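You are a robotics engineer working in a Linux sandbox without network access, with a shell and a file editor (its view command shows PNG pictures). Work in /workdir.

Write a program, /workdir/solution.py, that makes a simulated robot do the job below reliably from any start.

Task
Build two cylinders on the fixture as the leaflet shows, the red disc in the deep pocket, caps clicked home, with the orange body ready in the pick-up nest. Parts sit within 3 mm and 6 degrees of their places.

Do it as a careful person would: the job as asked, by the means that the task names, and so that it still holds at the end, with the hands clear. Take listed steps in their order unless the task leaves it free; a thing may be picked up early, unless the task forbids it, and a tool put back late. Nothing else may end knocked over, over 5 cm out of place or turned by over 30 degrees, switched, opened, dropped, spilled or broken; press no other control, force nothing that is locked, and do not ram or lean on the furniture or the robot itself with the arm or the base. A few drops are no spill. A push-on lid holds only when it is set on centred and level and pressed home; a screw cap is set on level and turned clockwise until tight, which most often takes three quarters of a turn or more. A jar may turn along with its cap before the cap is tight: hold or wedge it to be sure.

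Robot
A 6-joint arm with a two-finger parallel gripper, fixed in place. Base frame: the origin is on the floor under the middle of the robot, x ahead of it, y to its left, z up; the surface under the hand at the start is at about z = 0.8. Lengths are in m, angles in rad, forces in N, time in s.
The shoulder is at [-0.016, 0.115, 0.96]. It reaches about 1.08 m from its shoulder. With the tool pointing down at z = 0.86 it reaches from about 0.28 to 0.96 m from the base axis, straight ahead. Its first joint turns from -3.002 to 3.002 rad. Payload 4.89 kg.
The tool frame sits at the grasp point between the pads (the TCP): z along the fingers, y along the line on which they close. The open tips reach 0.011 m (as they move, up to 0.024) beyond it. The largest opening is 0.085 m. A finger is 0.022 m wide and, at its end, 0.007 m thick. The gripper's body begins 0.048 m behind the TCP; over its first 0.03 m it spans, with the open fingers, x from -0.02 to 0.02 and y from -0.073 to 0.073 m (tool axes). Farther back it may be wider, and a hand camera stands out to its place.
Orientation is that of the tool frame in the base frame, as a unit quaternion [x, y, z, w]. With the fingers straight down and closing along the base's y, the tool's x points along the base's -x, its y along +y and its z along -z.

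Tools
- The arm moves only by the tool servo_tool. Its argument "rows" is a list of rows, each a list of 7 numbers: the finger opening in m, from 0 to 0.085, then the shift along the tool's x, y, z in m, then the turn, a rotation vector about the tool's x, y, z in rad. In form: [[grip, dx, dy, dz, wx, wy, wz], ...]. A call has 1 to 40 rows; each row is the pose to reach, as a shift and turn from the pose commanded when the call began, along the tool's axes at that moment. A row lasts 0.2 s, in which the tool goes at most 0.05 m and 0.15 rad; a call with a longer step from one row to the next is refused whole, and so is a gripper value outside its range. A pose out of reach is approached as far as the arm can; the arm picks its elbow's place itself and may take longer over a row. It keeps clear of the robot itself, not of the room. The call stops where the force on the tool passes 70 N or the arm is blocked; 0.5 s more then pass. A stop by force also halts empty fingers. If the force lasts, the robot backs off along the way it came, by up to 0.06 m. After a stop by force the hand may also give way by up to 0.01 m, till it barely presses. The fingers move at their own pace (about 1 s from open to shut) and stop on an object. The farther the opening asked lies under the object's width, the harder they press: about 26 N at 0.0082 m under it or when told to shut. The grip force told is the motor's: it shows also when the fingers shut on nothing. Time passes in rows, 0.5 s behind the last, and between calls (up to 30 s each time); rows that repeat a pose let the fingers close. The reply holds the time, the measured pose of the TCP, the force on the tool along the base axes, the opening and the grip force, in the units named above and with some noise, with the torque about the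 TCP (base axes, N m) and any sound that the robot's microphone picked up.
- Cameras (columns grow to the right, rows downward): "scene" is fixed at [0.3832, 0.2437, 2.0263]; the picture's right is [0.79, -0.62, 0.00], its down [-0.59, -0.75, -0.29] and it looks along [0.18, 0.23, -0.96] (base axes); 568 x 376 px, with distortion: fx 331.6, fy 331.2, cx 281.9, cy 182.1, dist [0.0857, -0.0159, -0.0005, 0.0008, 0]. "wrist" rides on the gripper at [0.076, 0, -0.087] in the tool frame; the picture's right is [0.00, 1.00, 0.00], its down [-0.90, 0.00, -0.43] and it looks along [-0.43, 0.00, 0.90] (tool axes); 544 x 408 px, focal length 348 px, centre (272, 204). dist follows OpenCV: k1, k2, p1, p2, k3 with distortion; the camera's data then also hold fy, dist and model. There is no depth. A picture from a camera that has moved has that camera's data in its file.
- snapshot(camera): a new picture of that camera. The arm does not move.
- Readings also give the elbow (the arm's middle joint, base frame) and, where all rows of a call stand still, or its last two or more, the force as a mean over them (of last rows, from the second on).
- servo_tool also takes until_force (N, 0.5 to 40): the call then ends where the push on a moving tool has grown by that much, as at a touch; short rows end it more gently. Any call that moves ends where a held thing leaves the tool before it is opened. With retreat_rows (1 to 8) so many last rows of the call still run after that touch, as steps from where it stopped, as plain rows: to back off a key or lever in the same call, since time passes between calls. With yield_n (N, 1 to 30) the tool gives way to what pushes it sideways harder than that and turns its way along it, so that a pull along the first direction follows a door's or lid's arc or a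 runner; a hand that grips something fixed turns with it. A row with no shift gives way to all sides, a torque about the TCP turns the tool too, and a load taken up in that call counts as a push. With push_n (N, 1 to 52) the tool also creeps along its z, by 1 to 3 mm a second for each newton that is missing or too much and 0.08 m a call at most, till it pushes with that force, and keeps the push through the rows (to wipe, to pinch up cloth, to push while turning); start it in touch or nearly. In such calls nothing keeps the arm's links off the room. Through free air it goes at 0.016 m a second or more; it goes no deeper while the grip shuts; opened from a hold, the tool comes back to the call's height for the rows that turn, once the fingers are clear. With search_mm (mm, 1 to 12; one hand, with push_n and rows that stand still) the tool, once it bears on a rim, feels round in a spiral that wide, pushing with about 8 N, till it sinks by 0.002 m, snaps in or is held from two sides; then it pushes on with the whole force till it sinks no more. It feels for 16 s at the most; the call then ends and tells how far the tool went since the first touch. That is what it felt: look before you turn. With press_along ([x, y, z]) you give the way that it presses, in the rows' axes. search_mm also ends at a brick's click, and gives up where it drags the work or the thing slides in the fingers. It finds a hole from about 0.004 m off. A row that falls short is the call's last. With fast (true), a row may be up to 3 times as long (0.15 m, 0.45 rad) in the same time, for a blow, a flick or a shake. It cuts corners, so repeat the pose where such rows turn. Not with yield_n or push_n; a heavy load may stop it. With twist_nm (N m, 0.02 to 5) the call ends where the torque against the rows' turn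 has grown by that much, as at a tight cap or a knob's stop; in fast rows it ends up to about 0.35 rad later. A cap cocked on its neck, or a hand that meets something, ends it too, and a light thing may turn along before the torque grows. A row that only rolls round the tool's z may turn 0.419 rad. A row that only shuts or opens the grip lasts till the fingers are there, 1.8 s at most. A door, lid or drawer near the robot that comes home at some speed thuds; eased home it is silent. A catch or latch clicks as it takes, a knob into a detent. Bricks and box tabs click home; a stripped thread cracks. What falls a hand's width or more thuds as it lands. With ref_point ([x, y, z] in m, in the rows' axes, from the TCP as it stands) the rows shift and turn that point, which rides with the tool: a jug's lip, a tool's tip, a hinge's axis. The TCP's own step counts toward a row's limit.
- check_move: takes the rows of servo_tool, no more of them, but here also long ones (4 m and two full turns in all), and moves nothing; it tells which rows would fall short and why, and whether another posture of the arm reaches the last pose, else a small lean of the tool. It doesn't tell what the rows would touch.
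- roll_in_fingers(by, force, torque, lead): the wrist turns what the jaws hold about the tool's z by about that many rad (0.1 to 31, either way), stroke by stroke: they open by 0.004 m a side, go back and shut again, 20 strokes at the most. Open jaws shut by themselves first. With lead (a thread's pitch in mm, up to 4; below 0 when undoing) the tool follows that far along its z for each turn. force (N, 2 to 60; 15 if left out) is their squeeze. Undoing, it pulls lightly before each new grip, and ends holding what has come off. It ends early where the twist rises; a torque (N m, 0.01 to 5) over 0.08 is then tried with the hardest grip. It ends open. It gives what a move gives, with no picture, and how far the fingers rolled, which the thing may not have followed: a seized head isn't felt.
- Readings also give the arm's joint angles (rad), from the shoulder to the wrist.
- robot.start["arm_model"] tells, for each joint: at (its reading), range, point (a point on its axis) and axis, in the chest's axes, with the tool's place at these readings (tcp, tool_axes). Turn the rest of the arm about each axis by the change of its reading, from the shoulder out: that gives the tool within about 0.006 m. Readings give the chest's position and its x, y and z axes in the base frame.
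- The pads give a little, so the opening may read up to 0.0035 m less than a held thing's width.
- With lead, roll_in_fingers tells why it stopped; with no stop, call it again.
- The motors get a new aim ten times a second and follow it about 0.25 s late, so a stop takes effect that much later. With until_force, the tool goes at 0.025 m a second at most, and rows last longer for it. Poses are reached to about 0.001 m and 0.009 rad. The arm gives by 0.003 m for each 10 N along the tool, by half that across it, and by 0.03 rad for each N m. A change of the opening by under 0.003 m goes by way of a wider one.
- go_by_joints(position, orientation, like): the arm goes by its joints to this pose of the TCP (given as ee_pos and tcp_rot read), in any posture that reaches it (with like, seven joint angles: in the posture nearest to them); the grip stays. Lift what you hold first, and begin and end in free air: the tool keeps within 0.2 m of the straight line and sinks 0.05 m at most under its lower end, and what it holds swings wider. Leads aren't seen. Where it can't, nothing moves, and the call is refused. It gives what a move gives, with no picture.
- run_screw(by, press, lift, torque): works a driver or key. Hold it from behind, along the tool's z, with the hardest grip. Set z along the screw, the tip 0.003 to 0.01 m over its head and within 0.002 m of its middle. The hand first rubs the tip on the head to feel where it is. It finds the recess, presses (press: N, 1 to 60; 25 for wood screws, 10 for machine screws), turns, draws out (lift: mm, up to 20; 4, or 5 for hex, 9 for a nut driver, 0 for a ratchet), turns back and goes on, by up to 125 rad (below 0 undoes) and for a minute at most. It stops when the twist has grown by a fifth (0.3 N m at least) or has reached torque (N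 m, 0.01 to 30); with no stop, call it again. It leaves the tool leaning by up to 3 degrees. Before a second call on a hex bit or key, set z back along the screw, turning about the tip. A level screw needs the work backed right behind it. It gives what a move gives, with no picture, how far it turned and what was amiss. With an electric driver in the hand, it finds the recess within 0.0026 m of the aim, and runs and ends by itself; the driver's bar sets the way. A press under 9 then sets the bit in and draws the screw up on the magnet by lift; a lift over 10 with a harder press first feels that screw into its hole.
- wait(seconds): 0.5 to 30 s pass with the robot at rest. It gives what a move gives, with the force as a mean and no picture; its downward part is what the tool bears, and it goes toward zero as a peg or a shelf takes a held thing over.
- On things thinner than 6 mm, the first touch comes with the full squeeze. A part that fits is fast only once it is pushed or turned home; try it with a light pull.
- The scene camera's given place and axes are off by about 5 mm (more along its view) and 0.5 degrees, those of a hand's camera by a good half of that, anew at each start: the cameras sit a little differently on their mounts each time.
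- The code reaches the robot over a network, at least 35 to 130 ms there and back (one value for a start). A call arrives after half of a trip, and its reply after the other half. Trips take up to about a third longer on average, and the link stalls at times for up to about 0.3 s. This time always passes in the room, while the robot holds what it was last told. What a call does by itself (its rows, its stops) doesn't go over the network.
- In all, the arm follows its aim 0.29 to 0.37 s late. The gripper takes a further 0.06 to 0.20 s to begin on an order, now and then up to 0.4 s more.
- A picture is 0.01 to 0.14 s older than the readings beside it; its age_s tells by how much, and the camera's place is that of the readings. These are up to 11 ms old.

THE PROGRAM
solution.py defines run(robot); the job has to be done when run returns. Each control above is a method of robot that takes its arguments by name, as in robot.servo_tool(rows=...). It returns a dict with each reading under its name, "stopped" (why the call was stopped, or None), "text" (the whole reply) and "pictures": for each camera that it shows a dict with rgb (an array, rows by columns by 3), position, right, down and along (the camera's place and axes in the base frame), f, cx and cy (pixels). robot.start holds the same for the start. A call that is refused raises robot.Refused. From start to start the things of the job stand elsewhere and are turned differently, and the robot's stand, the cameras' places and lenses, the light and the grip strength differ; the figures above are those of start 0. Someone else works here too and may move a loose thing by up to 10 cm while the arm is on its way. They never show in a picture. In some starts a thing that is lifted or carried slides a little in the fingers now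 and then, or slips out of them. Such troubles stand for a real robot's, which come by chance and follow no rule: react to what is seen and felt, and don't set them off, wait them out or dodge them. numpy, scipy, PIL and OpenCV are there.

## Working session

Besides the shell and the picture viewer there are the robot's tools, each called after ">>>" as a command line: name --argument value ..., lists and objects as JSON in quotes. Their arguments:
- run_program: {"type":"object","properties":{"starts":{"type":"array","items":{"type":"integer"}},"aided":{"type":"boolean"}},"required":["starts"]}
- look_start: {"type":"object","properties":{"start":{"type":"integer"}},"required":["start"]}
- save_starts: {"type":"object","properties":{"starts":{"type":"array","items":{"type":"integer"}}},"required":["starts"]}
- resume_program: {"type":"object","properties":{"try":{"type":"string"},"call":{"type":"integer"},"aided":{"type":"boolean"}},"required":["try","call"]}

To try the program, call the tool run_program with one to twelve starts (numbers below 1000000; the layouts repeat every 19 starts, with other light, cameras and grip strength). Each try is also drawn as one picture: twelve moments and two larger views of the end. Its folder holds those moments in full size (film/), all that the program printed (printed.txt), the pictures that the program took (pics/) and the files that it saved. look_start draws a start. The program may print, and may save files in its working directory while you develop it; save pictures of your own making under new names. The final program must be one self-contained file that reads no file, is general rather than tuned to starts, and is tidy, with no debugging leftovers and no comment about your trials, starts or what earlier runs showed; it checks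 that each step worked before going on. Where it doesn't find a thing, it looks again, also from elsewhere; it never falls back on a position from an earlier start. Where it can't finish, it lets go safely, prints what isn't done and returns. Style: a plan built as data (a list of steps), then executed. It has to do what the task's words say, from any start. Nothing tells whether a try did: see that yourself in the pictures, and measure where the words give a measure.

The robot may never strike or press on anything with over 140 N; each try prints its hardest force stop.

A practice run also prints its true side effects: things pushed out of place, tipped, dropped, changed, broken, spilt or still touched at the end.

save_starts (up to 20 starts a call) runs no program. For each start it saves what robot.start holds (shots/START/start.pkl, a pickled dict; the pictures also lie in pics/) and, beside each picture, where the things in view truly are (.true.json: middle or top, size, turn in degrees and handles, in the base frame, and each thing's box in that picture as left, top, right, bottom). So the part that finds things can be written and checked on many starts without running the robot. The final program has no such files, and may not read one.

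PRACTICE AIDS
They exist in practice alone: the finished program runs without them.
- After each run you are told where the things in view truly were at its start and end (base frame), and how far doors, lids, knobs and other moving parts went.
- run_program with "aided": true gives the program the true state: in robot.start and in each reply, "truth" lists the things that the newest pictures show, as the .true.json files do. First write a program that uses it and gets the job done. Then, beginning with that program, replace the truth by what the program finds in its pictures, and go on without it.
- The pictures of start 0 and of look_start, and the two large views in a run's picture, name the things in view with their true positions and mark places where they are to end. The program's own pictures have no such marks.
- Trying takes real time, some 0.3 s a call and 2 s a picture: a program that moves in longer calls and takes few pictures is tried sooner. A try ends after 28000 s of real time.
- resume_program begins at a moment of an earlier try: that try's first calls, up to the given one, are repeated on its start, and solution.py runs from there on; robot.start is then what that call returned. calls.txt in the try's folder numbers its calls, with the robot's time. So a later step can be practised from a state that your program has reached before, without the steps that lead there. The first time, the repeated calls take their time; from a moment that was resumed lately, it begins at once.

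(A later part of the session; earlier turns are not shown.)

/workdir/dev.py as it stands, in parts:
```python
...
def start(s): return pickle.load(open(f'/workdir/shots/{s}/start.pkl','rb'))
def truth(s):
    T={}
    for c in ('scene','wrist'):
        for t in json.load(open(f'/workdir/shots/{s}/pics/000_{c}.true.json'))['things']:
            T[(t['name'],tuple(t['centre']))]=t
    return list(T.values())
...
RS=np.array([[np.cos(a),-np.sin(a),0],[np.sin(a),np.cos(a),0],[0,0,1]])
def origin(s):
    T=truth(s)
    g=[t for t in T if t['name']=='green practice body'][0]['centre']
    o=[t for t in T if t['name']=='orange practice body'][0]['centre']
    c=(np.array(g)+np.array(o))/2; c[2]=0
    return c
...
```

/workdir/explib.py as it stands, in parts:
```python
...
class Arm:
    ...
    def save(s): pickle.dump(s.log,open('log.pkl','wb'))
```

```bash
cd /workdir && grep -h "stopped in" runs/*/printed.txt | sed 's/.* stop stopped/stopped/' | sort | uniq -c; grep -h "tool went" runs/*/printed.txt | sed 's/.* stop //' ; ls runs/009_start15; head -30 runs/009_start15/calls.txt; cat runs/002_start13/printed.txt | head
```

```text
      1 stopped in row 10: the force on the tool changed by as much as was asked; the commanded pose now lies on the row's line, as far along as the tool got ["stopped in row 10: the force on the tool changed by as much as was asked; the commanded pose now lies on the row's line, as far along as the tool got"]
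      2 stopped in row 21: the force on the tool changed by as much as was asked; the commanded pose now lies on the row's line, as far along as the tool got ["stopped in row 21: the force on the tool changed by as much as was asked; the commanded pose now lies on the row's line, as far along as the tool got"]
      1 stopped in row 4: the arm was blocked (forearm on something outside); the commanded pose is now the measured one [] err [-0.08002626  0.04492477  0.02659204]
      1 stopped in row 5: it sank and bears again, or is held from two sides; the commanded pose is now the measured one ['the tool went since the first touch: [-0.0007, 0.0, -0.0045]', 'heard: snap', 'stopped in row 5: it sank and bears again, or is held from two sides; the commanded pose is now the measured one']
      2 stopped in row 8: the held thing left the tool; the commanded pose is now the measured one ['stopped in row 8: the held thing left the tool; the commanded pose is now the measured one']
None ['the tool went since the first touch: [-0.0001, -0.0006, 0.0]']
stopped in row 5: it sank and bears again, or is held from two sides; the commanded pose is now the measured one ['the tool went since the first touch: [-0.0007, 0.0, -0.0045]', 'heard: snap', 'stopped in row 5: it sank and bears again, or is held from two sides; the commanded pose is now the measured one']
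calls.txt
film
film.png
log.pkl
pics
printed.txt
solution.py
1 3.1 s servo_tool
2 5.1 s servo_tool
3 7.3 s servo_tool
4 8.6 s servo_tool
5 9.8 s servo_tool
6 11.5 s servo_tool
7 13.7 s servo_tool
8 15.5 s servo_tool
9 17.5 s servo_tool
10 18.7 s servo_tool
11 19.9 s servo_tool
12 21.0 s servo_tool
13 22.2 s servo_tool
14 23.4 s servo_tool
15 24.6 s servo_tool
16 25.8 s servo_tool
17 26.9 s servo_tool
18 32.1 s servo_tool
19 34.3 s servo_tool
20 36.7 s servo_tool
21 36.8 s snapshot
22 39.4 s servo_tool
23 41.8 s servo_tool
24 43.6 s servo_tool
25 46.0 s servo_tool
26 48.8 s servo_tool
27 50.8 s servo_tool
28 52.0 s servo_tool
29 53.2 s servo_tool
30 56.1 s servo_toolcat: runs/002_start13/printed.txt: No such file or directory
```

```bash
cd /workdir && python3 - <<'E'
import pickle,numpy as np
from PIL import Image, ImageDraw
L=pickle.load(open('runs/006_start15/log.pkl','rb'))
print(len(L))
ids=[0,1,2,3,4,5,9,10,11,12,13,14,18,19,20,21,22,23,27,28,29,30,31,32]
im=Image.new('RGB',(272*6,300*4))
for k,i in enumerate(ids):
    a=Image.fromarray(L[i][1]['pictures']['wrist']['rgb']).crop((136,108,408,408)); ImageDraw.Draw(a).text((4,4),f"{i} z{L[i][0]['ee_pos'][2]} w{L[i][0]['width']}",fill=(255,0,255)); im.paste(a,(272*(k%6),300*(k//6)))
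im.save('tmp/a.png')
E
```

```text
36
```

View /workdir/tmp/a.png

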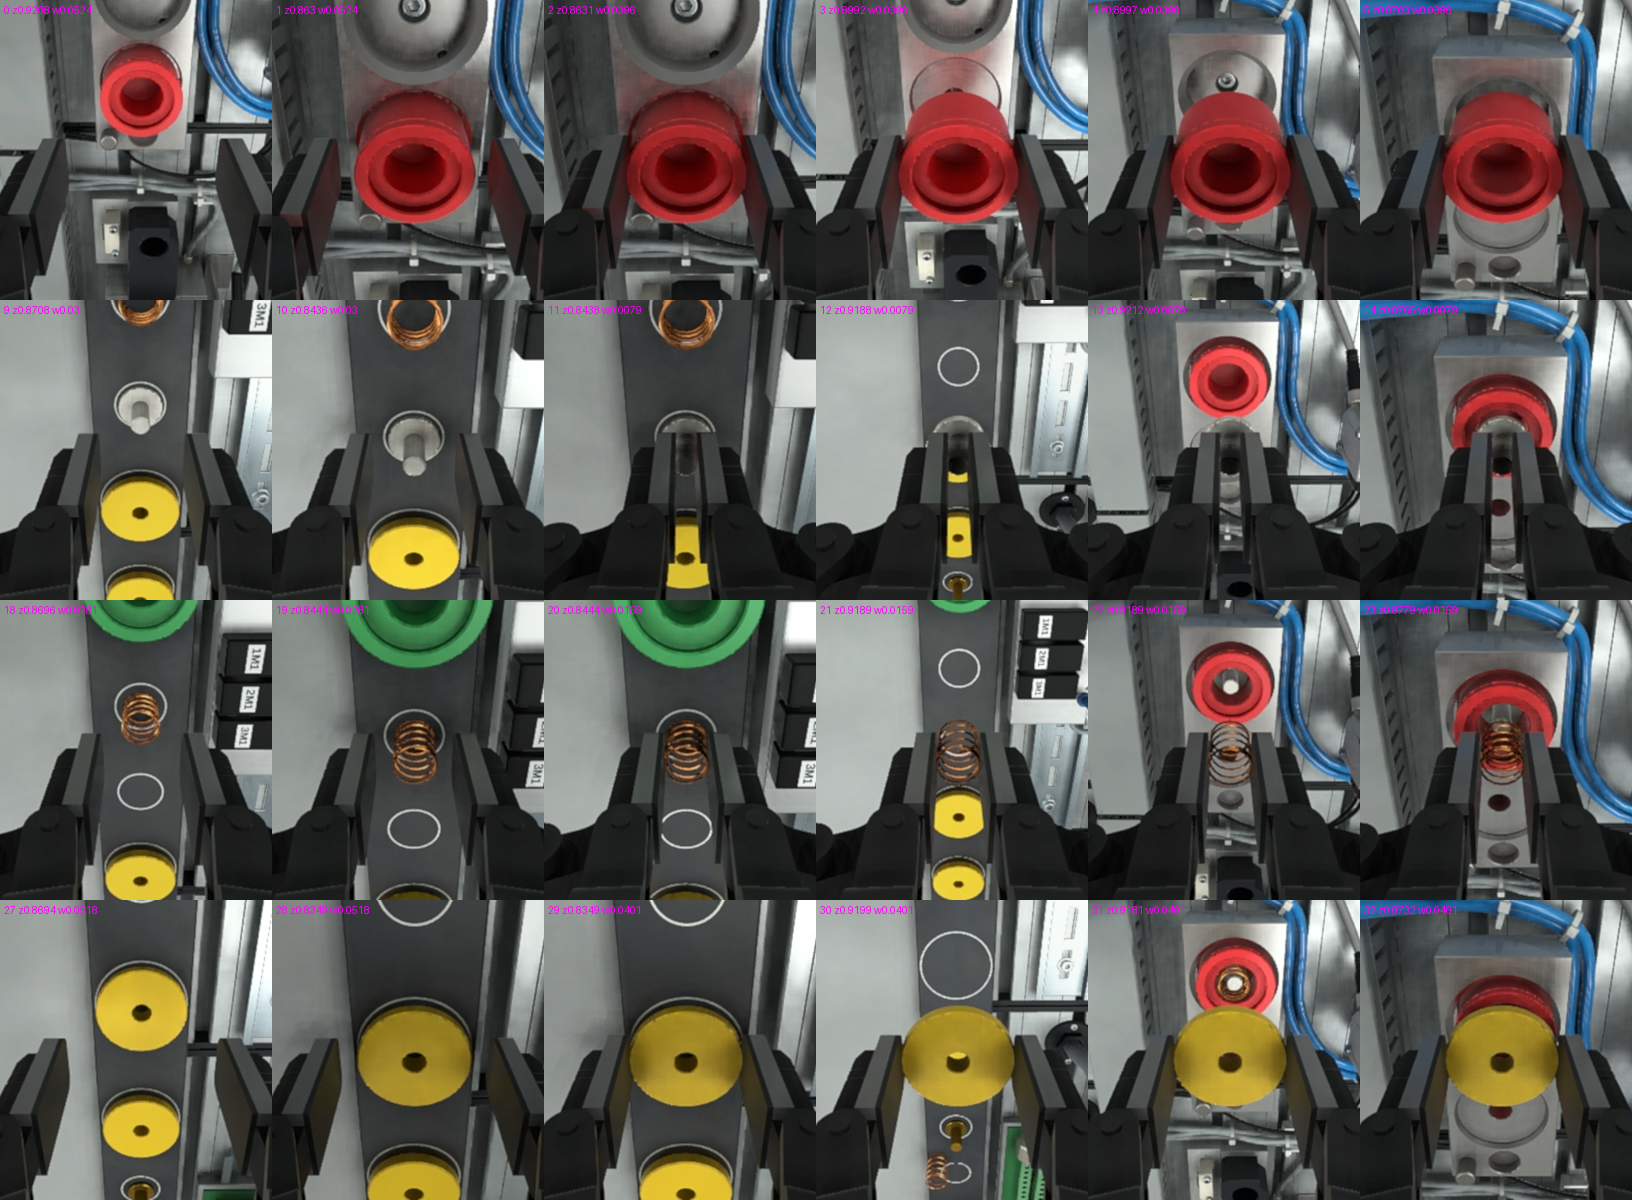

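```bash
cd /workdir && python3 - <<'E'
from dev import *
import pprint
np.set_printoptions(suppress=True,precision=1)
pprint.pprint(start(0)['arm_model'])
for s in range(19):
    O=origin(s); out=[]
    for t in truth(s):
        if t['name'] in ('red disc part','practice parts rail'): out.append((t['name'][:4],(RS.T@(np.array(t['centre'])-O)*1000),t['yaw']))
    print(s,O*1000,out)
E
```

```text
{'at': [0.58486, 0.02269, 0.0, 1.50971, 1.5324, 1.5708, 0.58486],
 'axis': [[0.0, 0.0, 1.0],
          [-0.552, 0.8338, 0.0],
          [0.0, 0.0, 0.0],
          [-0.552, 0.8338, 0.0],
          [0.552, -0.8338, 0.0],
          [-0.8338, -0.552, 0.0],
          [0.0, 0.0, -1.0]],
 'point': [[0.06, 0.0, 0.0],
           [-0.0162, 0.1151, 0.0],
           [-0.0162, 0.1151, 0.0],
           [0.0642, 0.0112, 0.4249],
           [0.3908, 0.2274, 0.4399],
           [0.3207, 0.3333, 0.4399],
           [0.4041, 0.3885, 0.3399]],
 'range': [[-2.96706, 2.96706],
           [-1.65806, 1.95477],
           [0.0, 0.0],
           [0.03491, 2.86234],
           [-1.15192, 4.76475],
           [-2.96706, 2.96706],
           [-3.05433, 3.05433]],
 'slides': [False, False, False, False, False, False, False],
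 'tcp': [0.4041, 0.3885, 0.1979],
 'tool_axes': [[-1.0, 0.0, 0.0], [0.0, 1.0, 0.0], [0.0, 0.0, -1.0]]}
0 [618.  257.5   0. ] [('red ', array([-49.9, 191.3, 839. ]), -45.0), ('prac', array([  0.4,  -0.4, 803. ]), -45.0)]
1 [653. 152.   0.] [('red ', array([-49.5, 190.9, 839. ]), -45.0), ('prac', array([  0.,   0., 803.]), -45.0)]
2 [689. 328.   0.] [('red ', array([-50.2, 191.6, 839. ]), -45.0)]
3 [696.  251.5   0. ] [('red ', array([-59. , 190.6, 839. ]), -45.0), ('prac', array([ -0.4,   0.4, 803. ]), -45.0)]
4 [689.  257.5   0. ] [('red ', array([-49.9, 191.3, 839. ]), -45.0), ('prac', array([  0.4,  -0.4, 803. ]), -45.0)]
5 [724. 293.   0.] [('red ', array([-50.2, 191.6, 839. ]), -45.0), ('prac', array([  0.,   0., 803.]), -45.0)]
6 [724. 222.   0.] [('red ', array([-50.2, 191.6, 839. ]), -45.0), ('prac', array([  0.,   0., 803.]), -45.0)]
7 [689. 328.   0.] [('red ', array([-50.2, 191.6, 839. ]), -45.0)]
8 [547. 328.   0.] [('red ', array([-50.2, 191.6, 839. ]), -45.0)]
9 [724. 222.   0.] [('red ', array([-50.2, 191.6, 839. ]), -45.0)]
10 [653.  363.5   0. ] [('red ', array([-49.9, 191.3, 839. ]), -45.0)]
11 [618.  257.5   0. ] [('red ', array([-49.9, 191.3, 839. ]), -45.0), ('prac', array([  0.4,  -0.4, 803. ]), -45.0)]
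12 [653. 222.   0.] [('red ', array([-48.8, 191.6, 839. ]), -44.0)]
13 [724. 222.   0.] [('red ', array([-50.2, 191.6, 839. ]), -45.0), ('prac', array([  0.,   0., 803.]), -45.0)]
14 [618. 258.   0.] [('red ', array([-49.5, 190.9, 839. ]), -45.0)]
15 [583. 222.   0.] [('red ', array([-50.2, 191.6, 839. ]), -45.0), ('prac', array([  0.,   0., 803.]), -45.0)]
16 [578.5 296.5   0. ] [('red ', array([-43.8, 191.6, 839. ]), -44.0)]
17 [618. 328.   0.] [('red ', array([-50.2, 191.6, 839. ]), -45.0)]
18 [547. 258.   0.] [('red ', array([-49.5, 190.9, 839. ]), -45.0), ('prac', array([  0.,   0., 803.]), -45.0)]
```

```bash
cd /workdir && df -h . | tail -1 && cat > collect.py <<'E'
import numpy as np, pickle
from scipy.spatial.transform import Rotation as Rot
def rz(d): return Rot.from_euler('z',d,degrees=True).as_matrix()
def tip(w): return 24.1-54.6+np.sqrt(54.6**2-(w/2-7)**2)
def down(yaw,lean=(0,0,0)): return Rot.from_rotvec(np.radians(lean)).as_matrix()@rz(yaw)@np.diag([-1.,1,-1])
class Lost(Exception): pass
class Arm:
    def __init__(s,robot,O):
        s.robot=robot; s.r=robot.start; s.O=O; s.RS=rz(-45); s.g=85; s.aim=s.pose; s.n=0; s.log=[]; s.T={}
    @property
    def pose(s): return s.RS.T@(np.array(s.r['ee_pos'])*1000-s.O), s.RS.T@Rot.from_quat(s.r['tcp_rot']).as_matrix()
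    def rep(s,tag):
        r=s.r
        print(s.n,tag,'t',r['time_s'],'p',s.pose[0].round(1),'F',r.get('mean force') or r['contact_force'],'w',r['width'],r['grasp_force'],(r['stopped'] or '')[:60],[l for l in r['text'].split('\n') if 'heard' in l or 'went since' in l] or '')
    def call(s,rows,**kw):
        s.n+=1; s.r=s.robot.servo_tool(rows=rows,**kw)
        if s.r['stopped'] and 'left the tool' in s.r['stopped']:
            s.aim=s.pose; s.rep('LOST'); raise Lost
    def follow(s,poses,pace=35,rest=3,**kw):
        p0,R0=s.aim; p,R=s.aim; rows=[]
        for q,Q in poses:
            q=np.array(q,float); w=Rot.from_matrix(R.T@Q).as_rotvec()
            n=int(max(np.linalg.norm(q-p)/pace,np.linalg.norm(w)/0.13))+1
            for k in range(1,n+1):
                rows.append([s.g/1000,*(R0.T@(p+(q-p)*k/n-p0)/1000),*Rot.from_matrix(R0.T@R@Rot.from_rotvec(w*k/n).as_matrix()).as_rotvec()])
            p,R=q,Q
        s.call(rows+[rows[-1]]*rest,**kw)
        if s.r['stopped']: s.aim=s.pose; return False
        m,M=s.pose; e=m-p
        s.aim=(p+e*(1 if np.linalg.norm(e)>3 else .15),R@Rot.from_rotvec(.15*Rot.from_matrix(R.T@M).as_rotvec()).as_matrix()); s.err=e
        return True
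    def go(s,p,yaw,g=None,lean=(0,0,0),**kw):
        if g is not None: s.g=g
        s.follow([(p,down(yaw,lean))],**kw); s.rep(f'go {np.round(p,1)} {yaw}')
    def grip(s,g):
        s.g=g; s.call([[g/1000,0,0,0,0,0,0]]*3); s.rep(f'grip {g}')
    def trim(s,xy,off,tol=.35,n=6):
        h=[]
        for i in range(n+1):
            m,M=s.pose; e=np.array(xy)-(m+M@off)[:2]; h.append(round(float(np.hypot(*e)),2))
            if np.hypot(*e)<tol or i==n: break
            p,R=s.aim; W=Rot.from_rotvec(np.array([e[1],-e[0],0])*.8/(242+off[2])).as_matrix(); piv=p-242*R[:,2]
            q,Q=piv+W@(p-piv),W@R
            s.follow([(q,Q)],rest=2); s.aim=(q,Q)
        s.rep(f'trim {h} tilt {np.degrees(np.arccos(-s.pose[1][2,2])):.2f}')
    def lower(s,d,f,step=1.):
        p,R=s.aim; ok=s.follow([(p-[0,0,d],R)],pace=step,rest=2,until_force=f); s.rep(f'lower {d:.1f}'); return not ok
    def snap(s,tag,cam='wrist'):
        s.n+=1; r=s.robot.snapshot(camera=cam); p=dict(r['pictures'][cam]); p.pop('rgb')
        s.log.append(dict(n=s.n,tag=tag,cam=cam,pic=p,r={k:v for k,v in s.r.items() if k not in('text','truth','pictures')},truth=r.get('truth'),pose=s.pose))
        return r.get('truth') or []
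    def st(s,t): return s.RS.T@(np.array(t['centre'])*1000-s.O)
def run(robot):
    np.set_printoptions(suppress=True)
    T=robot.start['truth']
    T=T['things'] if isinstance(T,dict) else T
    O=np.mean([t['centre'] for t in T if t['name'] in('green practice body','orange practice body')],0)*[1000,1000,0]
    A=Arm(robot,O)
    try: job(A)
    except Lost:
        p=A.pose[0]; A.g=85
        A.go([p[0],p[1],1000],0); 
        for c in ('scene','wrist'):
            for t in A.snap('lost',c):
                if 'size' in t and t['name'] in NAMES: print('   ',t['name'],A.st(t).round(1),t.get('tilt'))
        A.go([p[0],p[1],1000],90); A.snap('lost')
    finally: pickle.dump(dict(O=O,log=A.log),open('log.pkl','wb'))
NAMES=('red disc part','wide white piston','copper spring','yellow practice cap','green practice body','narrow brass piston','orange practice body')
def job(A):
    W={}
    def see(tag):
        T=A.snap(tag); T=T['things'] if isinstance(T,dict) else T
        out=[(t['name'],A.st(t),t) for t in T if t['name'] in NAMES]
        return out
    def find(tag,name,near):
        c=[(np.linalg.norm(p[:2]-near[:2]),i,p,t) for i,(n,p,t) in enumerate(see(tag)) if n==name]
        if not c: return None,None
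        return min(c)[2:]
    A.go([0,20,1060],90); S=see('overview'); print([(n[:8],p.round(0).tolist()) for n,p,t in S])
    F=[p for n,p,t in S if n==NAMES[0]][0]; F=np.array([F[0]+.0,F[1]+.3]); deep=F-[47.6,0]; nest=F+[-171.2,16.7]
    A.go([0,50,915],90); see('cal')
    A.go([-45,-10,915],180); see('cal')
    A.go([0,10,930],135,lean=(0,25,0)); see('cal')
    A.go([10,0,930],45,lean=(0,-20,0)); see('cal')
    A.go([0,-20,930],0,lean=(25,0,0)); see('cal')
    A.go([60,0,990],0); see('cal')
    A.go([F[0]-25,F[1]+30,940],90); see('fix')
    A.go([F[0]+10,F[1],940],0); see('fix')
    A.go([F[0]-25,F[1]-30,940],-90); see('fix')
    A.go([nest[0]+25,nest[1]-25,940],-45); see('nest')
    A.go([nest[0]-10,nest[1]-10,940],0); see('nest')
    steps=[(0,F,16.8,40,50,25),(1,(-93,0),11,8,24,19),(2,(-143,0),8,16,26,22),(3,(-35,0),4.5,40,50,9),(4,(-201,0),8,40,50,25),(5,(93,0),11,8,24,19),(2,(143,0),8,16,26,22),(3,(35,0),4.5,40,50,9),(6,(201,0),11,40,50,25)]
    for k,(i,home,gz,w,op,h) in enumerate(steps):
        name=NAMES[i]; print('=====',name); yaw=-45 if i==6 else 0
        home=np.array(home,float); c=[(np.linalg.norm(p[:2]-home),j,p) for j,(n,p,t) in enumerate(S) if n==name]; at=min(c)[2]
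        for tries in range(4):
            A.go([*(at[:2]+rz(yaw)[:2,:2]@[45,-50]),930],yaw,g=op); p,t=find(f'side {k}',name,at)
            if p is None or np.linalg.norm(p[:2]-at[:2])>3:
                print('MOVED',at,p,t)
                if p is None or np.linalg.norm(p[:2]-at[:2])>105:
                    A.go([at[0],at[1],1060],yaw); p,t=find(f'search {k}',name,at); print(p,t)
                at=p; continue
            foot=t['foot_top_z'][0]*1000
            A.follow([([*at[:2],930],down(yaw)),([*at[:2],max(foot+h,835)+12+tip(op)],down(yaw))]); p,t=find(f'hover {k}',name,at)
            if p is None or np.linalg.norm(p[:2]-at[:2])>3:
                print('MOVED hover',at,p,t); A.go([*at[:2],930],yaw)
                if p is not None: at=p
                continue
            A.go([*at[:2],foot+gz+tip(w)],yaw,pace=8,until_force=6); A.trim(at[:2],np.array([0,0,tip(w)]),tol=.5,n=3); p,t=find(f'open {k}',name,at)
            if p is None or np.linalg.norm(p[:2]-at[:2])>3:
                print('MOVED late',at,p,t); A.go([*at[:2],930],yaw)
                if p is not None: at=p
                continue
            break
        A.grip(0); p,t=find(f'shut {k}',name,at); m,M=A.pose; off=M.T@(np.array([*at[:2],foot])-m); off[1]=0
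        def inhand(tag):
            p,t=find(tag,name,A.pose[0]); m,M=A.pose
            if p is not None: print('    in hand',tag,(M.T@(p-m)).round(1),t.get('tilt'))
        print('    in hand',(M.T@(p-m)).round(1) if p is not None else None)
        A.go([*at[:2],865+off[2]],yaw,pace=15); inhand(f'lifted {k}')
        goal=nest if i==6 else deep if k<4 else F
        top={0:830,4:830,8:838.3}.get(k,839 if k<4 else 852)
        H=872+off[2]
        way=[([*at[:2],H],down(yaw))]
        if i!=0: way+=[([-60,0,H],down(yaw)),([-60,150,H],down(yaw))]
        if i==6: way+=[([-60,170,H+20],down(yaw)),([*goal,H+20],down(yaw))]
        way+=[([*goal,H+10],down(yaw))]
        A.follow(way); A.rep('carried'); inhand(f'above {k}')
        entry={1:top-4,2:top-4,5:top-4}.get(i,top)
        if i==3: entry=top+2
        p=np.array([*goal,entry+2])-down(yaw)@off
        A.go(p,yaw,pace=10,until_force=5); A.trim(goal,off); inhand(f'entry {k}')
        z=lambda: (A.pose[0]+A.pose[1]@off)[2]
        if i==3:
            A.call([[0,0,0,0,0,0,0]]*5,push_n=20,search_mm=3); A.aim=A.pose; A.rep('search'); print('    foot',z()); inhand(f'in {k}'); A.go(A.pose[0]+[0,0,1],yaw)
        else:
            end={0:812,4:825,6:829}.get(i,top+1-gz)
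            hit=A.lower(z()-end,3); print('    foot',z(),'end',end)
            if hit and z()>end+3.5:
                A.call([[0,0,0,0,0,0,0]]*5,push_n=8,search_mm=2); A.aim=A.pose; A.rep('search'); print('    foot',z())
        A.grip(w+7); A.go([*goal,930],yaw,pace=15)
        print('    placed',[(n[:8],p.round(0).tolist(),t.get('tilt')) for n,p,t in see(f'after {k}') if np.linalg.norm(p[:2]-goal)<25])
        A.go([*(goal+rz(yaw)[:2,:2]@[55,0]),915],yaw); see(f'top {k}')
E
cp collect.py solution.py
```

```text
/dev/vda        252G  1.6G   80G   2% /
```

>>> run_program --starts '[15]' --aided true

```text
start 15: the program ran to its end; ended at 410 s after 270 calls; force stops 0; side effects: none; picture: runs/010_start15/film.png
truly, at the start (base frame, m): red disc part middle [0.683, 0.393, 0.839], turned -45.0 degrees; wide white piston middle [0.517, 0.288, 0.816], turned -45.0 degrees; copper spring middle [0.482, 0.323, 0.813], turned -45.0 degrees; green practice body middle [0.441, 0.364, 0.819], turned -45.0 degrees; narrow brass piston middle [0.648, 0.156, 0.816], turned -45.0 degrees; copper spring middle [0.663, 0.121, 0.813], turned -27.0 degrees; orange practice body middle [0.725, 0.08, 0.819], turned -45.0 degrees; yellow practice cap middle [0.558, 0.247, 0.811], turned -45.0 degrees; yellow practice cap middle [0.607, 0.197, 0.811], turned -45.0 degrees; upper coils middle [0.482, 0.323, 0.821], slid to 0.0 (shut 0.0, open 0.008); practice parts rail middle [0.583, 0.222, 0.803], turned -45.0 degrees
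truly, at the end (base frame, m): red disc part middle [0.649, 0.426, 0.826], turned -38.0 degrees; green practice body middle [0.682, 0.393, 0.839], turned -13.0 degrees; orange practice body middle [0.574, 0.526, 0.842], turned -45.0 degrees; yellow practice cap middle [0.649, 0.426, 0.84], turned -47.0 degrees; yellow practice cap middle [0.682, 0.393, 0.856], turned -43.0 degrees; practice parts rail middle [0.583, 0.222, 0.803], turned -45.0 degrees; spring feeder slide middle [0.809, 0.28, 0.826], slid to 0.0 (shut 0.0, open 0.066); upper coils middle [0.818, 0.271, 0.929], slid to 0.0 (shut 0.0, open 0.008); spare end cap middle [0.267, 0.602, 0.807], turned -45.0 degrees; tray of spare parts middle [0.285, 0.655, 0.806], turned -45.0 degrees; wide plastic piston middle [0.301, 0.708, 0.812], turned -45.0 degrees; spare end cap middle [0.232, 0.638, 0.807], turned -45.0 degrees; wide-bore cylinder body middle [0.254, 0.756, 0.815], turned -70.0 degrees; narrow-bore cylinder body middle [0.221, 0.721, 0.815], turned 3.0 degrees
truly, parts that move: upper coils slides from 0 (shut) to 8 (open) mm: 0 at the start, 0 to 2.4 on the way, 0 at the end; spring feeder slide slides from 0 (shut) to 66 (open) mm: 0 at the start, 0 to 0 on the way, 0 at the end; cap pusher slides from 0 (shut) to 83 (open) mm: 0 at the start, 0 to 0 on the way, 0 at the end; height probe slides from 0 (shut) to 64 (open) mm: 0 at the start, 0 to 0 on the way, 0 at the end
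.0401 22.3  
    in hand above 7 [ 0.4  0.2 22.1] 0
227 go [-49.8 191.9 883. ] 0 t 333.8 p [-50.  193.4 881.7] F [0.0, -0.1, -0.24] w 0.0401 22.6  
233 trim [1.5, 0.73, 0.7, 0.7, 1.09, 0.98, 0.98] tilt 0.62 t 342.1 p [-50.6 192.  882.5] F [0.02, -0.01, -0.26] w 0.0401 22.8  
    in hand entry 7 [ 0.2  0.5 22.5] 1
235 search t 360.0 p [-52.1 190.3 876.6] F [0.7, -0.35, 7.76] w 0.0401 22.6  ['the tool went since the first touch: [-0.0018, 0.0006, 0.0]']
    foot 849.5994901879067
    in hand in 7 [ 0.3  0.5 22.6] 1
237 go [-52.1 190.3 877.6] 0 t 361.7 p [-52.8 190.8 876.7] F [4.37, -2.95, 5.94] w 0.0401 22.2  
238 grip 47 t 363.7 p [-52.6 190.6 876.6] F [0.3, -0.24, 0.47] w 0.0467 0.1  
239 go [-50.2 191.9 930. ] 0 t 365.9 p [-53.  191.6 925.2] F [-0.26, 0.1, 0.23] w 0.0467 0.0  
    placed [('green pr', [-51.0, 191.0, 839.0], 0), ('narrow b', [-52.0, 191.0, 838.0], 0), ('copper s', [-51.0, 191.0, 838.0], 0), ('yellow p', [-51.0, 191.0, 856.0], 0)]
241 go [  4.8 191.9 915. ] 0 t 367.8 p [  3.3 192.8 916.6] F [0.35, -0.13, -0.04] w 0.0467 0.1  
===== orange practice body
243 go [197.3 -67.2 930. ] -45 t 371.4 p [200.6 -65.7 930.2] F [-0.07, -0.34, 0.01] w 0.0503 0.0  
247 go [200.8   0.  840.5] -45 t 376.4 p [199.5  -0.2 839.7] F [-0.07, -0.11, -0.29] w 0.0503 0.0  
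249 trim [1.56, 0.6, 0.46] tilt 0.36 t 379.1 p [200.3   0.2 839.5] F [-0.25, -0.03, -0.06] w 0.0503 0.1  
251 grip 0 t 381.1 p [200.4   0.3 839.8] F [0.01, -0.05, 0.07] w 0.0393 22.2  
    in hand [-0.5  0.1 19.8]
253 go [200.8   0.  897.8] -45 t 383.5 p [200.2  -0.8 897.8] F [0.12, -0.18, 0.1] w 0.0393 22.6  
    in hand lifted 8 [-0.9 -0.  20.8] 0
255 carried t 389.2 p [-225.1  206.9  916.2] F [0.03, 0.09, 0.01] w 0.0393 22.1  
    in hand above 8 [-0.5  0.  20.2] 0
257 go [-221.7  208.9  873.1] -45 t 392.5 p [-220.2  208.5  871.5] F [0.34, 0.04, -0.17] w 0.0393 22.8  
263 trim [1.53, 0.53, 0.88, 0.48, 0.42, 0.42, 0.42] tilt 0.32 t 400.8 p [-221.7  208.7  871.4] F [-0.28, -0.03, -0.44] w 0.0393 22.6  
    in hand entry 8 [-0.3  0.3 20.4] 0
265 lower 9.6 t 404.1 p [-221.6  209.2  863.1] F [-0.74, 0.16, -0.14] w 0.0393 21.8  
    foot 830.297175167261 end 829
266 grip 47 t 405.7 p [-221.6  209.2  862.6] F [0.12, 0.32, -0.01] w 0.0468 0.2  
267 go [-221.4  208.6  930. ] -45 t 408.1 p [-219.6  208.9  927.8] F [-0.13, -0.1, 0.22] w 0.0468 0.0  
    placed [('orange p', [-221.0, 209.0, 842.0], 0)]
269 go [-182.5  169.7  915. ] -45 t 410.0 p [-182.6  170.   912.7] F [0.11, -0.31, -0.27] w 0.0468 0.1
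```

```bash
cd /workdir && cut -c1-200 runs/010_start15/printed.txt | grep -v " go " | head -170
```

```text
[('red disc', [-50.0, 192.0, 839.0]), ('wide whi', [-93.0, -0.0, 816.0]), ('copper s', [-143.0, -0.0, 813.0]), ('green pr', [-201.0, -0.0, 819.0]), ('narrow b', [93.0, -1.0, 816.0]), ('copper s', [128
===== red disc part
31 trim [1.34, 1.02, 0.07] tilt 0.26 t 51.2 p [-50.1 191.6 867. ] F [-0.02, -0.21, -0.02] w 0.0505 0.0  
33 grip 0 t 53.2 p [-50.1 191.6 867.2] F [0.02, -0.05, 0.38] w 0.04 23.0  
    in hand [-0.1  0.1 27.2]
    in hand lifted 0 [-0.1 -0.1 27. ] 0
37 carried t 57.5 p [-97.5 191.4 921.5] F [-0.29, 0.14, -0.46] w 0.04 22.7  
    in hand above 0 [-0.5  0.2 27.5] 0
43 trim [1.26, 0.48, 0.48, 0.77, 0.23] tilt 0.36 t 66.5 p [-98.1 191.7 871.9] F [-0.05, 0.06, -0.5] w 0.04 22.7  
    in hand entry 0 [ 0.4 -0.1 27.9] 0
45 lower 19.7 t 71.7 p [-96.9 191.6 854.2] F [-0.14, -0.68, 3.66] w 0.04 22.8 stopped in row 22: the force on the tool changed by as much  
    foot 814.0009498735019 end 812
46 grip 47 t 73.5 p [-96.9 191.6 854.2] F [0.06, -0.1, 0.1] w 0.0469 0.0  
    placed [('red disc', [-97.0, 192.0, 826.0], 0)]
===== wide white piston
58 trim [1.79, 0.93, 0.61, 0.6] tilt 0.57 t 90.3 p [-92.8   0.1 841.8] F [0.28, 0.26, 0.0] w 0.0239 0.0  
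60 grip 0 t 92.2 p [-92.8   0.1 841.8] F [-0.15, 0.22, 0.12] w 0.0078 22.6  
    in hand [ 0.5 -0.4 24.8]
    in hand lifted 1 [ 0.8 -0.3 24.7] 1
64 carried t 97.9 p [-96.4 188.2 914.4] F [-0.11, 0.37, 0.02] w 0.0078 22.9  
    in hand above 1 [ 1.2 -0.2 24.4] 1
72 trim [2.51, 0.75, 0.7, 0.44, 0.56, 0.52, 0.52] tilt 0.51 t 109.3 p [-97.7 191.6 872.5] F [-0.28, -0.43, -0.03] w 0.0078 22.5  
    in hand entry 1 [ 0.7  0.1 24.5] 1
74 lower 8.7 t 112.4 p [-96.9 191.3 864.9] F [0.49, 0.15, 0.01] w 0.0078 22.8  
    foot 830.099352282022 end 829
75 grip 15 t 114.0 p [-96.9 191.3 864.9] F [-0.04, 0.09, -0.22] w 0.0148 0.0  
    placed [('red disc', [-97.0, 192.0, 826.0], 0), ('wide whi', [-98.0, 192.0, 825.0], 0)]
===== copper spring
87 trim [0.55, 0.55, 0.59, 0.59] tilt 0.11 t 131.0 p [-142.3    0.1  837.7] F [0.04, -0.12, -0.03] w 0.0257 0.0  
89 grip 0 t 132.9 p [-143.2    0.2  837.1] F [-0.11, 0.04, 0.02] w 0.0159 22.7  
    in hand [-0.3 -0.2 24.1]
    in hand lifted 2 [ 0.2 -0.2 24. ] 0
93 carried t 139.0 p [-98.6 190.4 910.7] F [-0.12, 0.38, 0.36] w 0.0159 23.1  
    in hand above 2 [-0.3 -0.1 23.7] 0
96 trim [1.22, 0.34] tilt 0.11 t 143.7 p [-98.4 192.2 865.5] F [0.29, -0.25, 0.22] w 0.0159 22.7  
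    in hand entry 2 [-0.1 -0.5 24.5] 0
98 lower 3.4 t 145.8 p [-97.6 191.2 863.2] F [-0.35, -0.09, 1.75] w 0.0159 22.9  
    foot 833.0997111843812 end 832
99 grip 23 t 147.6 p [-97.6 191.1 863. ] F [-0.43, -0.36, 2.29] w 0.0233 0.1  
    placed [('red disc', [-97.0, 192.0, 826.0], 0), ('wide whi', [-98.0, 192.0, 825.0], 0), ('copper s', [-98.0, 191.0, 825.0], 0)]
===== yellow practice cap
111 trim [2.94, 1.14, 0.68, 0.68] tilt 0.67 t 164.4 p [-34.7  -0.4 835.3] F [-0.16, 0.41, 0.27] w 0.0504 0.0  
113 grip 0 t 166.3 p [-34.6  -0.4 835.5] F [0.03, 0.11, 0.21] w 0.0401 23.1  
    in hand [ 0.7  0.  23.5]
    in hand lifted 3 [ 0.3 -0.  23.3] 1
117 carried t 171.9 p [-96.8 190.1 910.6] F [-0.13, 0.4, -0.04] w 0.0401 23.3  
    in hand above 3 [ 0.1 -0.  23.6] 1
125 trim [2.84, 0.95, 0.76, 0.81, 0.85, 0.85, 0.66] tilt 0.92 t 183.4 p [-97.5 191.3 871.6] F [0.26, 0.24, -0.24] w 0.0401 22.8  
    in hand entry 3 [ 0.6  0.  23.6] 2
127 search t 193.1 p [-97.1 189.7 864.4] F [0.57, 0.15, 8.21] w 0.0401 22.7 stopped in row 5: it sank and bears again, or is held from t ['the tool went since the first touch: [-0.0009, -0.0016, -0.00
    foot 835.9266613648133
    in hand in 3 [ 0.9 -0.4 23.4] 3
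130 grip 47 t 197.9 p [-97.4 195.1 871.2] F [0.09, 0.07, 0.03] w 0.0467 0.1  
    placed [('red disc', [-98.0, 191.0, 826.0], 0), ('wide whi', [-98.0, 191.0, 825.0], 0), ('yellow p', [-98.0, 191.0, 840.0], 0)]
===== green practice body
142 trim [2.29, 0.68, 0.68, 0.47] tilt 0.41 t 214.5 p [-201.1   -0.4  836.8] F [0.09, -0.18, 0.1] w 0.0497 0.1  
144 grip 0 t 216.4 p [-201.    -0.4  836.9] F [0.0, -0.04, 0.21] w 0.0401 23.1  
    in hand [ 0.5 -0.3 16.9]
    in hand lifted 4 [ 0.2  0.1 18.1] 0
148 carried t 223.0 p [-51.9 190.2 911.8] F [0.19, 0.09, -0.12] w 0.0401 22.6  
    in hand above 4 [-0.3  0.  17.8] 0
156 trim [1.92, 0.4, 1.2, 0.39, 0.7, 0.52, 0.95] tilt 0.11 t 234.8 p [-49.5 192.2 860.8] F [0.06, 0.11, -0.18] w 0.0401 23.1  
    in hand entry 4 [-0.   0.2 17.8] 0
158 lower 5.9 t 237.0 p [-50.1 192.3 857.1] F [0.4, -1.0, 0.0] w 0.0401 22.8 stopped in row 7: the force on the tool changed by as much a 
    foot 827.2002883032017 end 825
159 grip 47 t 238.8 p [-50.1 192.4 857.2] F [0.05, -0.17, 0.12] w 0.0467 0.0  
    placed [('green pr', [-51.0, 192.0, 839.0], 0)]
===== narrow brass piston
168 trim [0.26] tilt 0.11 t 251.2 p [ 92.8  -0.5 843.1] F [0.26, 0.17, -0.11] w 0.0237 0.2  
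170 grip 0 t 253.4 p [ 92.8  -0.5 843.1] F [-0.03, 0.2, -0.06] w 0.0083 22.6  
    in hand [ 0.2 -0.2 26.1]
    in hand lifted 5 [ 0.7 -0.1 26.2] 0
174 carried t 259.9 p [-49.8 191.2 918.1] F [0.43, 0.18, 0.14] w 0.0083 23.0  
    in hand above 5 [ 0.4  0.4 26.1] 0
180 trim [1.85, 1.08, 1.08, 0.84, 0.34] tilt 0.11 t 268.3 p [-50.1 192.3 885.5] F [-0.23, 0.11, -0.04] w 0.0083 22.5  
    in hand entry 5 [ 0.7  0.1 26.5] 1
182 lower 7.4 t 271.2 p [-50.2 191.1 879.1] F [0.16, 0.09, -0.3] w 0.0083 22.7  
    foot 842.9998586648835 end 842
183 grip 15 t 272.8 p [-50.2 191.1 879.1] F [0.1, -0.07, -0.11] w 0.0148 0.0  
    placed [('green pr', [-50.0, 192.0, 839.0], 0), ('narrow b', [-49.0, 192.0, 838.0], 0)]
===== copper spring
193 trim [0.86, 0.26] tilt 0.34 t 286.7 p [128.  -15.1 840.1] F [0.0, -0.26, -0.21] w 0.0254 0.0  
195 grip 0 t 288.6 p [127.9 -14.9 839.7] F [-0.03, -0.23, -0.08] w 0.016 22.8  
    in hand [ 0.1  0.  25.7]
    in hand lifted 6 [ 0.2 -0.  25.3] 2
199 carried t 295.3 p [-48.4 189.7 911.2] F [0.42, 0.03, 0.08] w 0.016 23.0  
    in hand above 6 [ 1.1 -0.2 26.2] 1
207 trim [1.87, 0.98, 0.83, 0.72, 0.82, 1.15, 0.92] tilt 0.72 t 306.2 p [-51.  191.6 885.1] F [0.03, 0.13, -0.21] w 0.016 22.8  
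    in hand entry 6 [ 0.9  0.3 26.1] 2
209 lower 7.4 t 308.8 p [-50.1 191.7 879.6] F [-0.5, -0.3, 0.7] w 0.016 22.7 stopped in row 9: the force on the tool changed by as much a 
    foot 846.9017338116636 end 845
210 grip 23 t 310.4 p [-50.1 191.7 879.5] F [-0.03, -0.06, 0.01] w 0.0235 0.0  
    placed [('green pr', [-50.0, 192.0, 839.0], 0), ('narrow b', [-49.0, 192.0, 838.0], 0), ('copper s', [-50.0, 192.0, 838.0], 0)]
===== yellow practice cap
219 trim [0.36] tilt 0.11 t 323.1 p [ 34.9  -0.6 833.9] F [-0.15, 0.28, -0.29] w 0.0499 0.0  
221 grip 0 t 325.1 p [ 35.   -0.5 834. ] F [0.04, -0.41, 0.07] w 0.0401 22.6  
    in hand [ 0.4 -0.2 23. ]
    in hand lifted 7 [ 0.3  0.5 22.6] 0
225 carried t 331.2 p [-49.1 192.1 907.1] F [0.19, 0.0, -0.05] w 0.0401 22.3  
    in hand above 7 [ 0.4  0.2 22.1] 0
233 trim [1.5, 0.73, 0.7, 0.7, 1.09, 0.98, 0.98] tilt 0.62 t 342.1 p [-50.6 192.  882.5] F [0.02, -0.01, -0.26] w 0.0401 22.8  
    in hand entry 7 [ 0.2  0.5 22.5] 1
235 search t 360.0 p [-52.1 190.3 876.6] F [0.7, -0.35, 7.76] w 0.0401 22.6  ['the tool went since the first touch: [-0.0018, 0.0006, 0.0]']
    foot 849.5994901879067
    in hand in 7 [ 0.3  0.5 22.6] 1
238 grip 47 t 363.7 p [-52.6 190.6 876.6] F [0.3, -0.24, 0.47] w 0.0467 0.1  
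    placed [('green pr', [-51.0, 191.0, 839.0], 0), ('narrow b', [-52.0, 191.0, 838.0], 0), ('copper s', [-51.0, 191.0, 838.0], 0), ('yellow p', [-51.0, 191.0, 856.0], 0)]
===== orange practice body
249 trim [1.56, 0.6, 0.46] tilt 0.36 t 379.1 p [200.3   0.2 839.5] F [-0.25, -0.03, -0.06] w 0.0503 0.1  
251 grip 0 t 381.1 p [200.4   0.3 839.8] F [0.01, -0.05, 0.07] w 0.0393 22.2  
    in hand [-0.5  0.1 19.8]
    in hand lifted 8 [-0.9 -0.  20.8] 0
255 carried t 389.2 p [-225.1  206.9  916.2] F [0.03, 0.09, 0.01] w 0.0393 22.1  
    in hand above 8 [-0.5  0.  20.2] 0
263 trim [1.53, 0.53, 0.88, 0.48, 0.42, 0.42, 0.42] tilt 0.32 t 400.8 p [-221.7  208.7  871.4] F [-0.28, -0.03, -0.44] w 0.0393 22.6  
    in hand entry 8 [-0.3  0.3 20.4] 0
265 lower 9.6 t 404.1 p [-221.6  209.2  863.1] F [-0.74, 0.16, -0.14] w 0.0393 21.8  
    foot 830.297175167261 end 829
266 grip 47 t 405.7 p [-221.6  209.2  862.6] F [0.12, 0.32, -0.01] w 0.0468 0.2  
    placed [('orange p', [-221.0, 209.0, 842.0], 0)]
```

View /workdir/runs/010_start15/film.png

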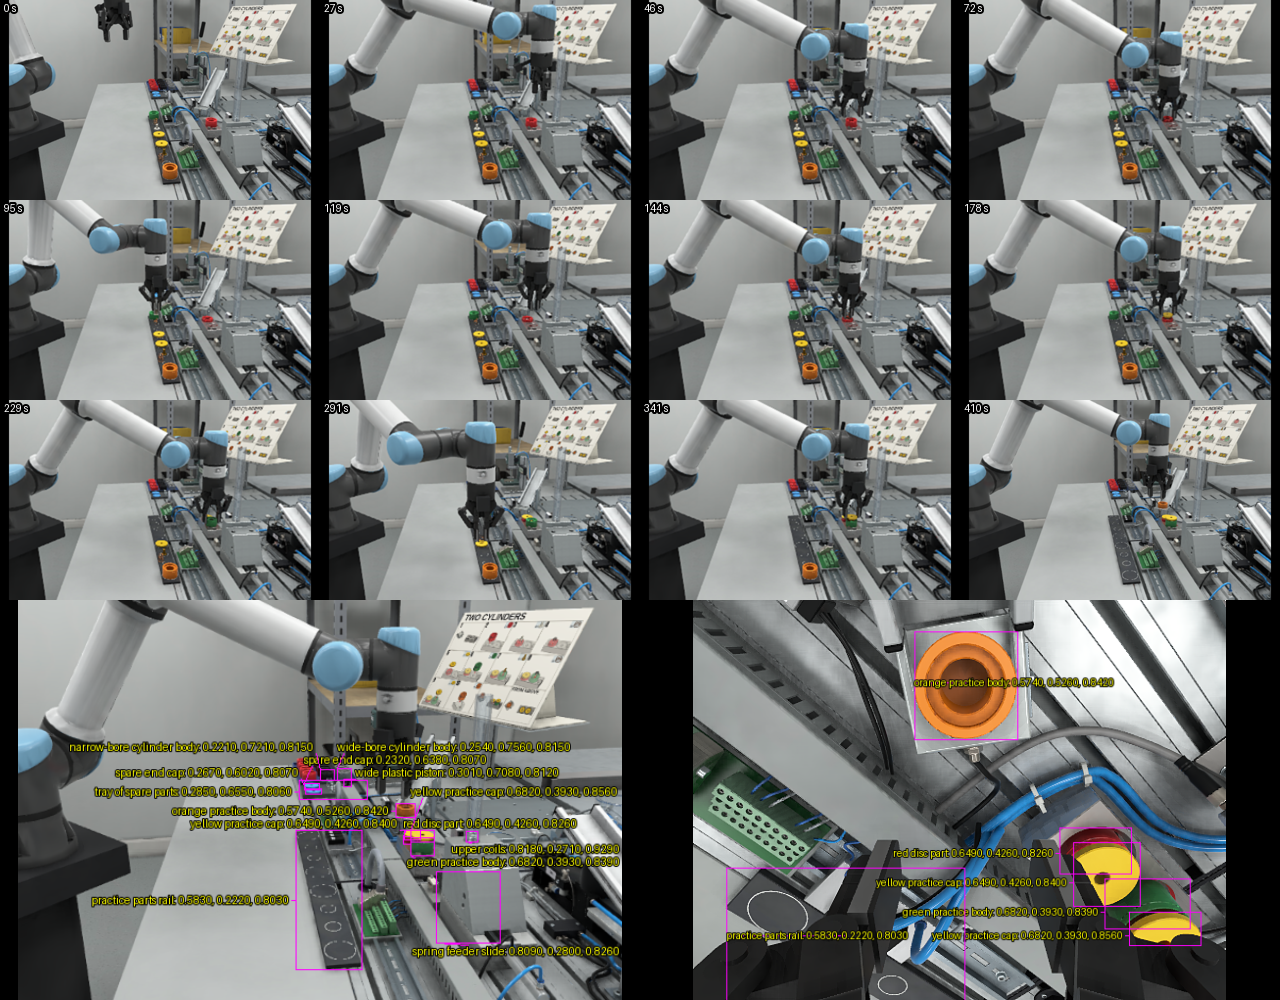

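```bash
cd /workdir && python3 - <<'E'
s=open('collect.py').read()
s=s[:s.index('def job(A):')]
s=s.replace("s.aim=(p+e*(1 if np.linalg.norm(e)>3 else .15),R@Rot.from_rotvec(.15*Rot.from_matrix(R.T@M).as_rotvec()).as_matrix()); s.err=e","s.aim=(p,R); s.err=e; print('  err',e.round(1),(Rot.from_matrix(M@R.T).as_rotvec()*1000).round(0),s.r['joint angles'])")
s+='''
def job(A):
    rng=np.random.default_rng(0)
    for i in range(8):
        A.go([rng.uniform(-200,200),0,930],0); A.follow([A.aim],rest=3)
        A.go([-98,192,930],0,rest=2); A.follow([A.aim],rest=3)
        A.go([-98,192,900],0,pace=10,rest=2)
        A.trim([-98,192],np.array([0,0,30.]),tol=.2)
'''
open('solution.py','w').write(s)
E
```

```text
(no output)
```

>>> run_program --starts '[15]' --aided true

```text
start 15: the program ran to its end; ended at 145 s after 82 calls; force stops 0; side effects: none; picture: runs/011_start15/film.png
truly, at the start (base frame, m): red disc part middle [0.683, 0.393, 0.839], turned -45.0 degrees; wide white piston middle [0.517, 0.288, 0.816], turned -45.0 degrees; copper spring middle [0.482, 0.323, 0.813], turned -45.0 degrees; green practice body middle [0.441, 0.364, 0.819], turned -45.0 degrees; narrow brass piston middle [0.648, 0.156, 0.816], turned -45.0 degrees; copper spring middle [0.663, 0.121, 0.813], turned -27.0 degrees; orange practice body middle [0.725, 0.08, 0.819], turned -45.0 degrees; yellow practice cap middle [0.558, 0.247, 0.811], turned -45.0 degrees; yellow practice cap middle [0.607, 0.197, 0.811], turned -45.0 degrees; upper coils middle [0.482, 0.323, 0.821], slid to 0.0 (shut 0.0, open 0.008); practice parts rail middle [0.583, 0.222, 0.803], turned -45.0 degrees
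truly, at the end (base frame, m): red disc part middle [0.683, 0.393, 0.839], turned -45.0 degrees; wide white piston middle [0.517, 0.288, 0.816], turned -45.0 degrees; green practice body middle [0.441, 0.364, 0.819], turned -45.0 degrees; narrow brass piston middle [0.648, 0.156, 0.816], turned -45.0 degrees; copper spring middle [0.663, 0.121, 0.813], turned -27.0 degrees; orange practice body middle [0.725, 0.08, 0.819], turned -45.0 degrees; yellow practice cap middle [0.558, 0.247, 0.811], turned -45.0 degrees; yellow practice cap middle [0.607, 0.197, 0.811], turned -45.0 degrees; upper coils middle [0.482, 0.323, 0.821], slid to 0.0 (shut 0.0, open 0.008); spring feeder slide middle [0.809, 0.28, 0.826], slid to 0.0 (shut 0.0, open 0.066); upper coils middle [0.818, 0.271, 0.929], slid to 0.0 (shut 0.0, open 0.008); practice parts rail middle [0.583, 0.222, 0.803], turned -45.0 degrees; upper coils middle [0.663, 0.121, 0.821], slid to 0.0 (shut 0.0, open 0.008); cap pusher middle [1.046, 0.295, 0.849], slid to 0.0 (shut 0.0, open 0.083); spare end cap middle [0.267, 0.602, 0.807], turned -45.0 degrees; tray of spare parts middle [0.285, 0.655, 0.806], turned -45.0 degrees
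truly, parts that move: upper coils slides from 0 (shut) to 8 (open) mm: 0 at the start, 0 to 0 on the way, 0 at the end; spring feeder slide slides from 0 (shut) to 66 (open) mm: 0 at the start, 0 to 0 on the way, 0 at the end; cap pusher slides from 0 (shut) to 83 (open) mm: 0 at the start, 0 to 0 on the way, 0 at the end
]
  err [-0.7 -0.7  0.2] [ 0.  3. -2.] [0.442, 0.646, 0.0, 1.337, 1.984, 1.571, 1.229]
  err [-0.6  0.4  0.1] [-1.  3. -2.] [0.442, 0.649, 0.0, 1.333, 1.983, 1.571, 1.229]
  err [-0.5  1.   0.1] [ 2.  3. -2.] [0.442, 0.649, 0.0, 1.333, 1.983, 1.571, 1.229]
66 trim [0.45, 1.31, 1.07, 0.35, 0.35, 1.03, 0.96] tilt 0.11 t 115.7 p [-97.9 192.9 900.1] F [0.1, -0.04, -0.19] w 0.0853 0.1  
  err [-0.9 -3.3 -0.7] [ 2.  1. -2.] [0.099, 0.302, 0.0, 1.789, 2.091, 1.569, 0.887]
67 go [ 42.7   0.  930. ] 0 t 118.5 p [ 41.7  -3.3 929.3] F [-0.25, -0.57, 0.12] w 0.0853 0.0  
  err [-0.9 -3.2 -0.7] [ 2.  1. -2.] [0.099, 0.302, 0.0, 1.789, 2.091, 1.569, 0.887]
  err [-0.3  0.5  4.4] [ 2.  1. -2.] [0.442, 0.618, 0.0, 1.293, 1.911, 1.571, 1.229]
69 go [-98 192 930] 0 t 122.6 p [-98.3 192.5 934.4] F [0.3, 0.49, 0.1] w 0.0853 0.1  
  err [-0.3  0.5  4.4] [ 2.  1. -2.] [0.443, 0.618, 0.0, 1.293, 1.911, 1.571, 1.23]
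  err [ 0.1 -0.9  1.5] [ 2.  1. -2.] [0.442, 0.644, 0.0, 1.339, 1.983, 1.571, 1.229]
71 go [-98 192 900] 0 t 126.2 p [-97.9 191.1 901.5] F [-0.32, 0.59, 0.07] w 0.0853 0.2  
  err [ 0.4 -0.3  0.4] [-1.  0. -2.] [0.442, 0.648, 0.0, 1.335, 1.983, 1.571, 1.229]
  err [-0.5 -0.1  0.5] [ 0. -0. -2.] [0.443, 0.648, 0.0, 1.335, 1.983, 1.571, 1.23]
  err [-0.2 -0.9  0.5] [ 1.  2. -2.] [0.442, 0.644, 0.0, 1.339, 1.984, 1.571, 1.229]
  err [ 0.1 -0.3  0.6] [-1.  2. -2.] [0.442, 0.648, 0.0, 1.335, 1.983, 1.571, 1.229]
  err [0.3 0.1 0.6] [ 0.  1. -2.] [0.442, 0.648, 0.0, 1.335, 1.983, 1.571, 1.229]
  err [ 0.4 -0.7 -0.4] [ 2. -0. -2.] [0.442, 0.646, 0.0, 1.34, 1.986, 1.571, 1.229]
77 trim [0.89, 0.46, 0.87, 0.75, 0.56, 0.56, 0.7] tilt 0.11 t 134.5 p [-97.8 191.3 899.6] F [0.03, -0.07, -0.09] w 0.0853 0.1  
  err [ 0.3 -3.6 -3.3] [ 2.  1. -2.] [0.033, 0.354, 0.0, 1.723, 2.077, 1.569, 0.82]
78 go [ 91.8   0.  930. ] 0 t 137.5 p [ 92.1  -3.6 926.7] F [-0.29, -0.55, -0.01] w 0.0853 0.2  
  err [ 0.4 -3.5 -3.3] [ 2.  1. -2.] [0.033, 0.354, 0.0, 1.721, 2.077, 1.569, 0.82]
  err [ 2.1  0.5 -3.6] [ 2.  1. -2.] [0.438, 0.625, 0.0, 1.302, 1.927, 1.571, 1.227]
80 go [-98 192 930] 0 t 141.9 p [-95.9 192.5 926.4] F [0.1, 0.55, 0.06] w 0.0853 0.2  
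  err [ 2.1  0.5 -3.6] [ 2.  1. -2.] [0.44, 0.625, 0.0, 1.302, 1.927, 1.571, 1.227]
  err [ 0.1 -0.2 -0.8] [ 2.  1. -2.] [0.442, 0.648, 0.0, 1.339, 1.986, 1.571, 1.229]
82 go [-98 192 900] 0 t 145.4 p [-97.9 191.8 899.2] F [0.16, 0.08, -0.28] w 0.0853 0.1  
82 trim [0.11] tilt 0.11 t 145.4 p [-97.9 191.8 899.2] F [0.16, 0.08, -0.28] w 0.0853 0.1
```

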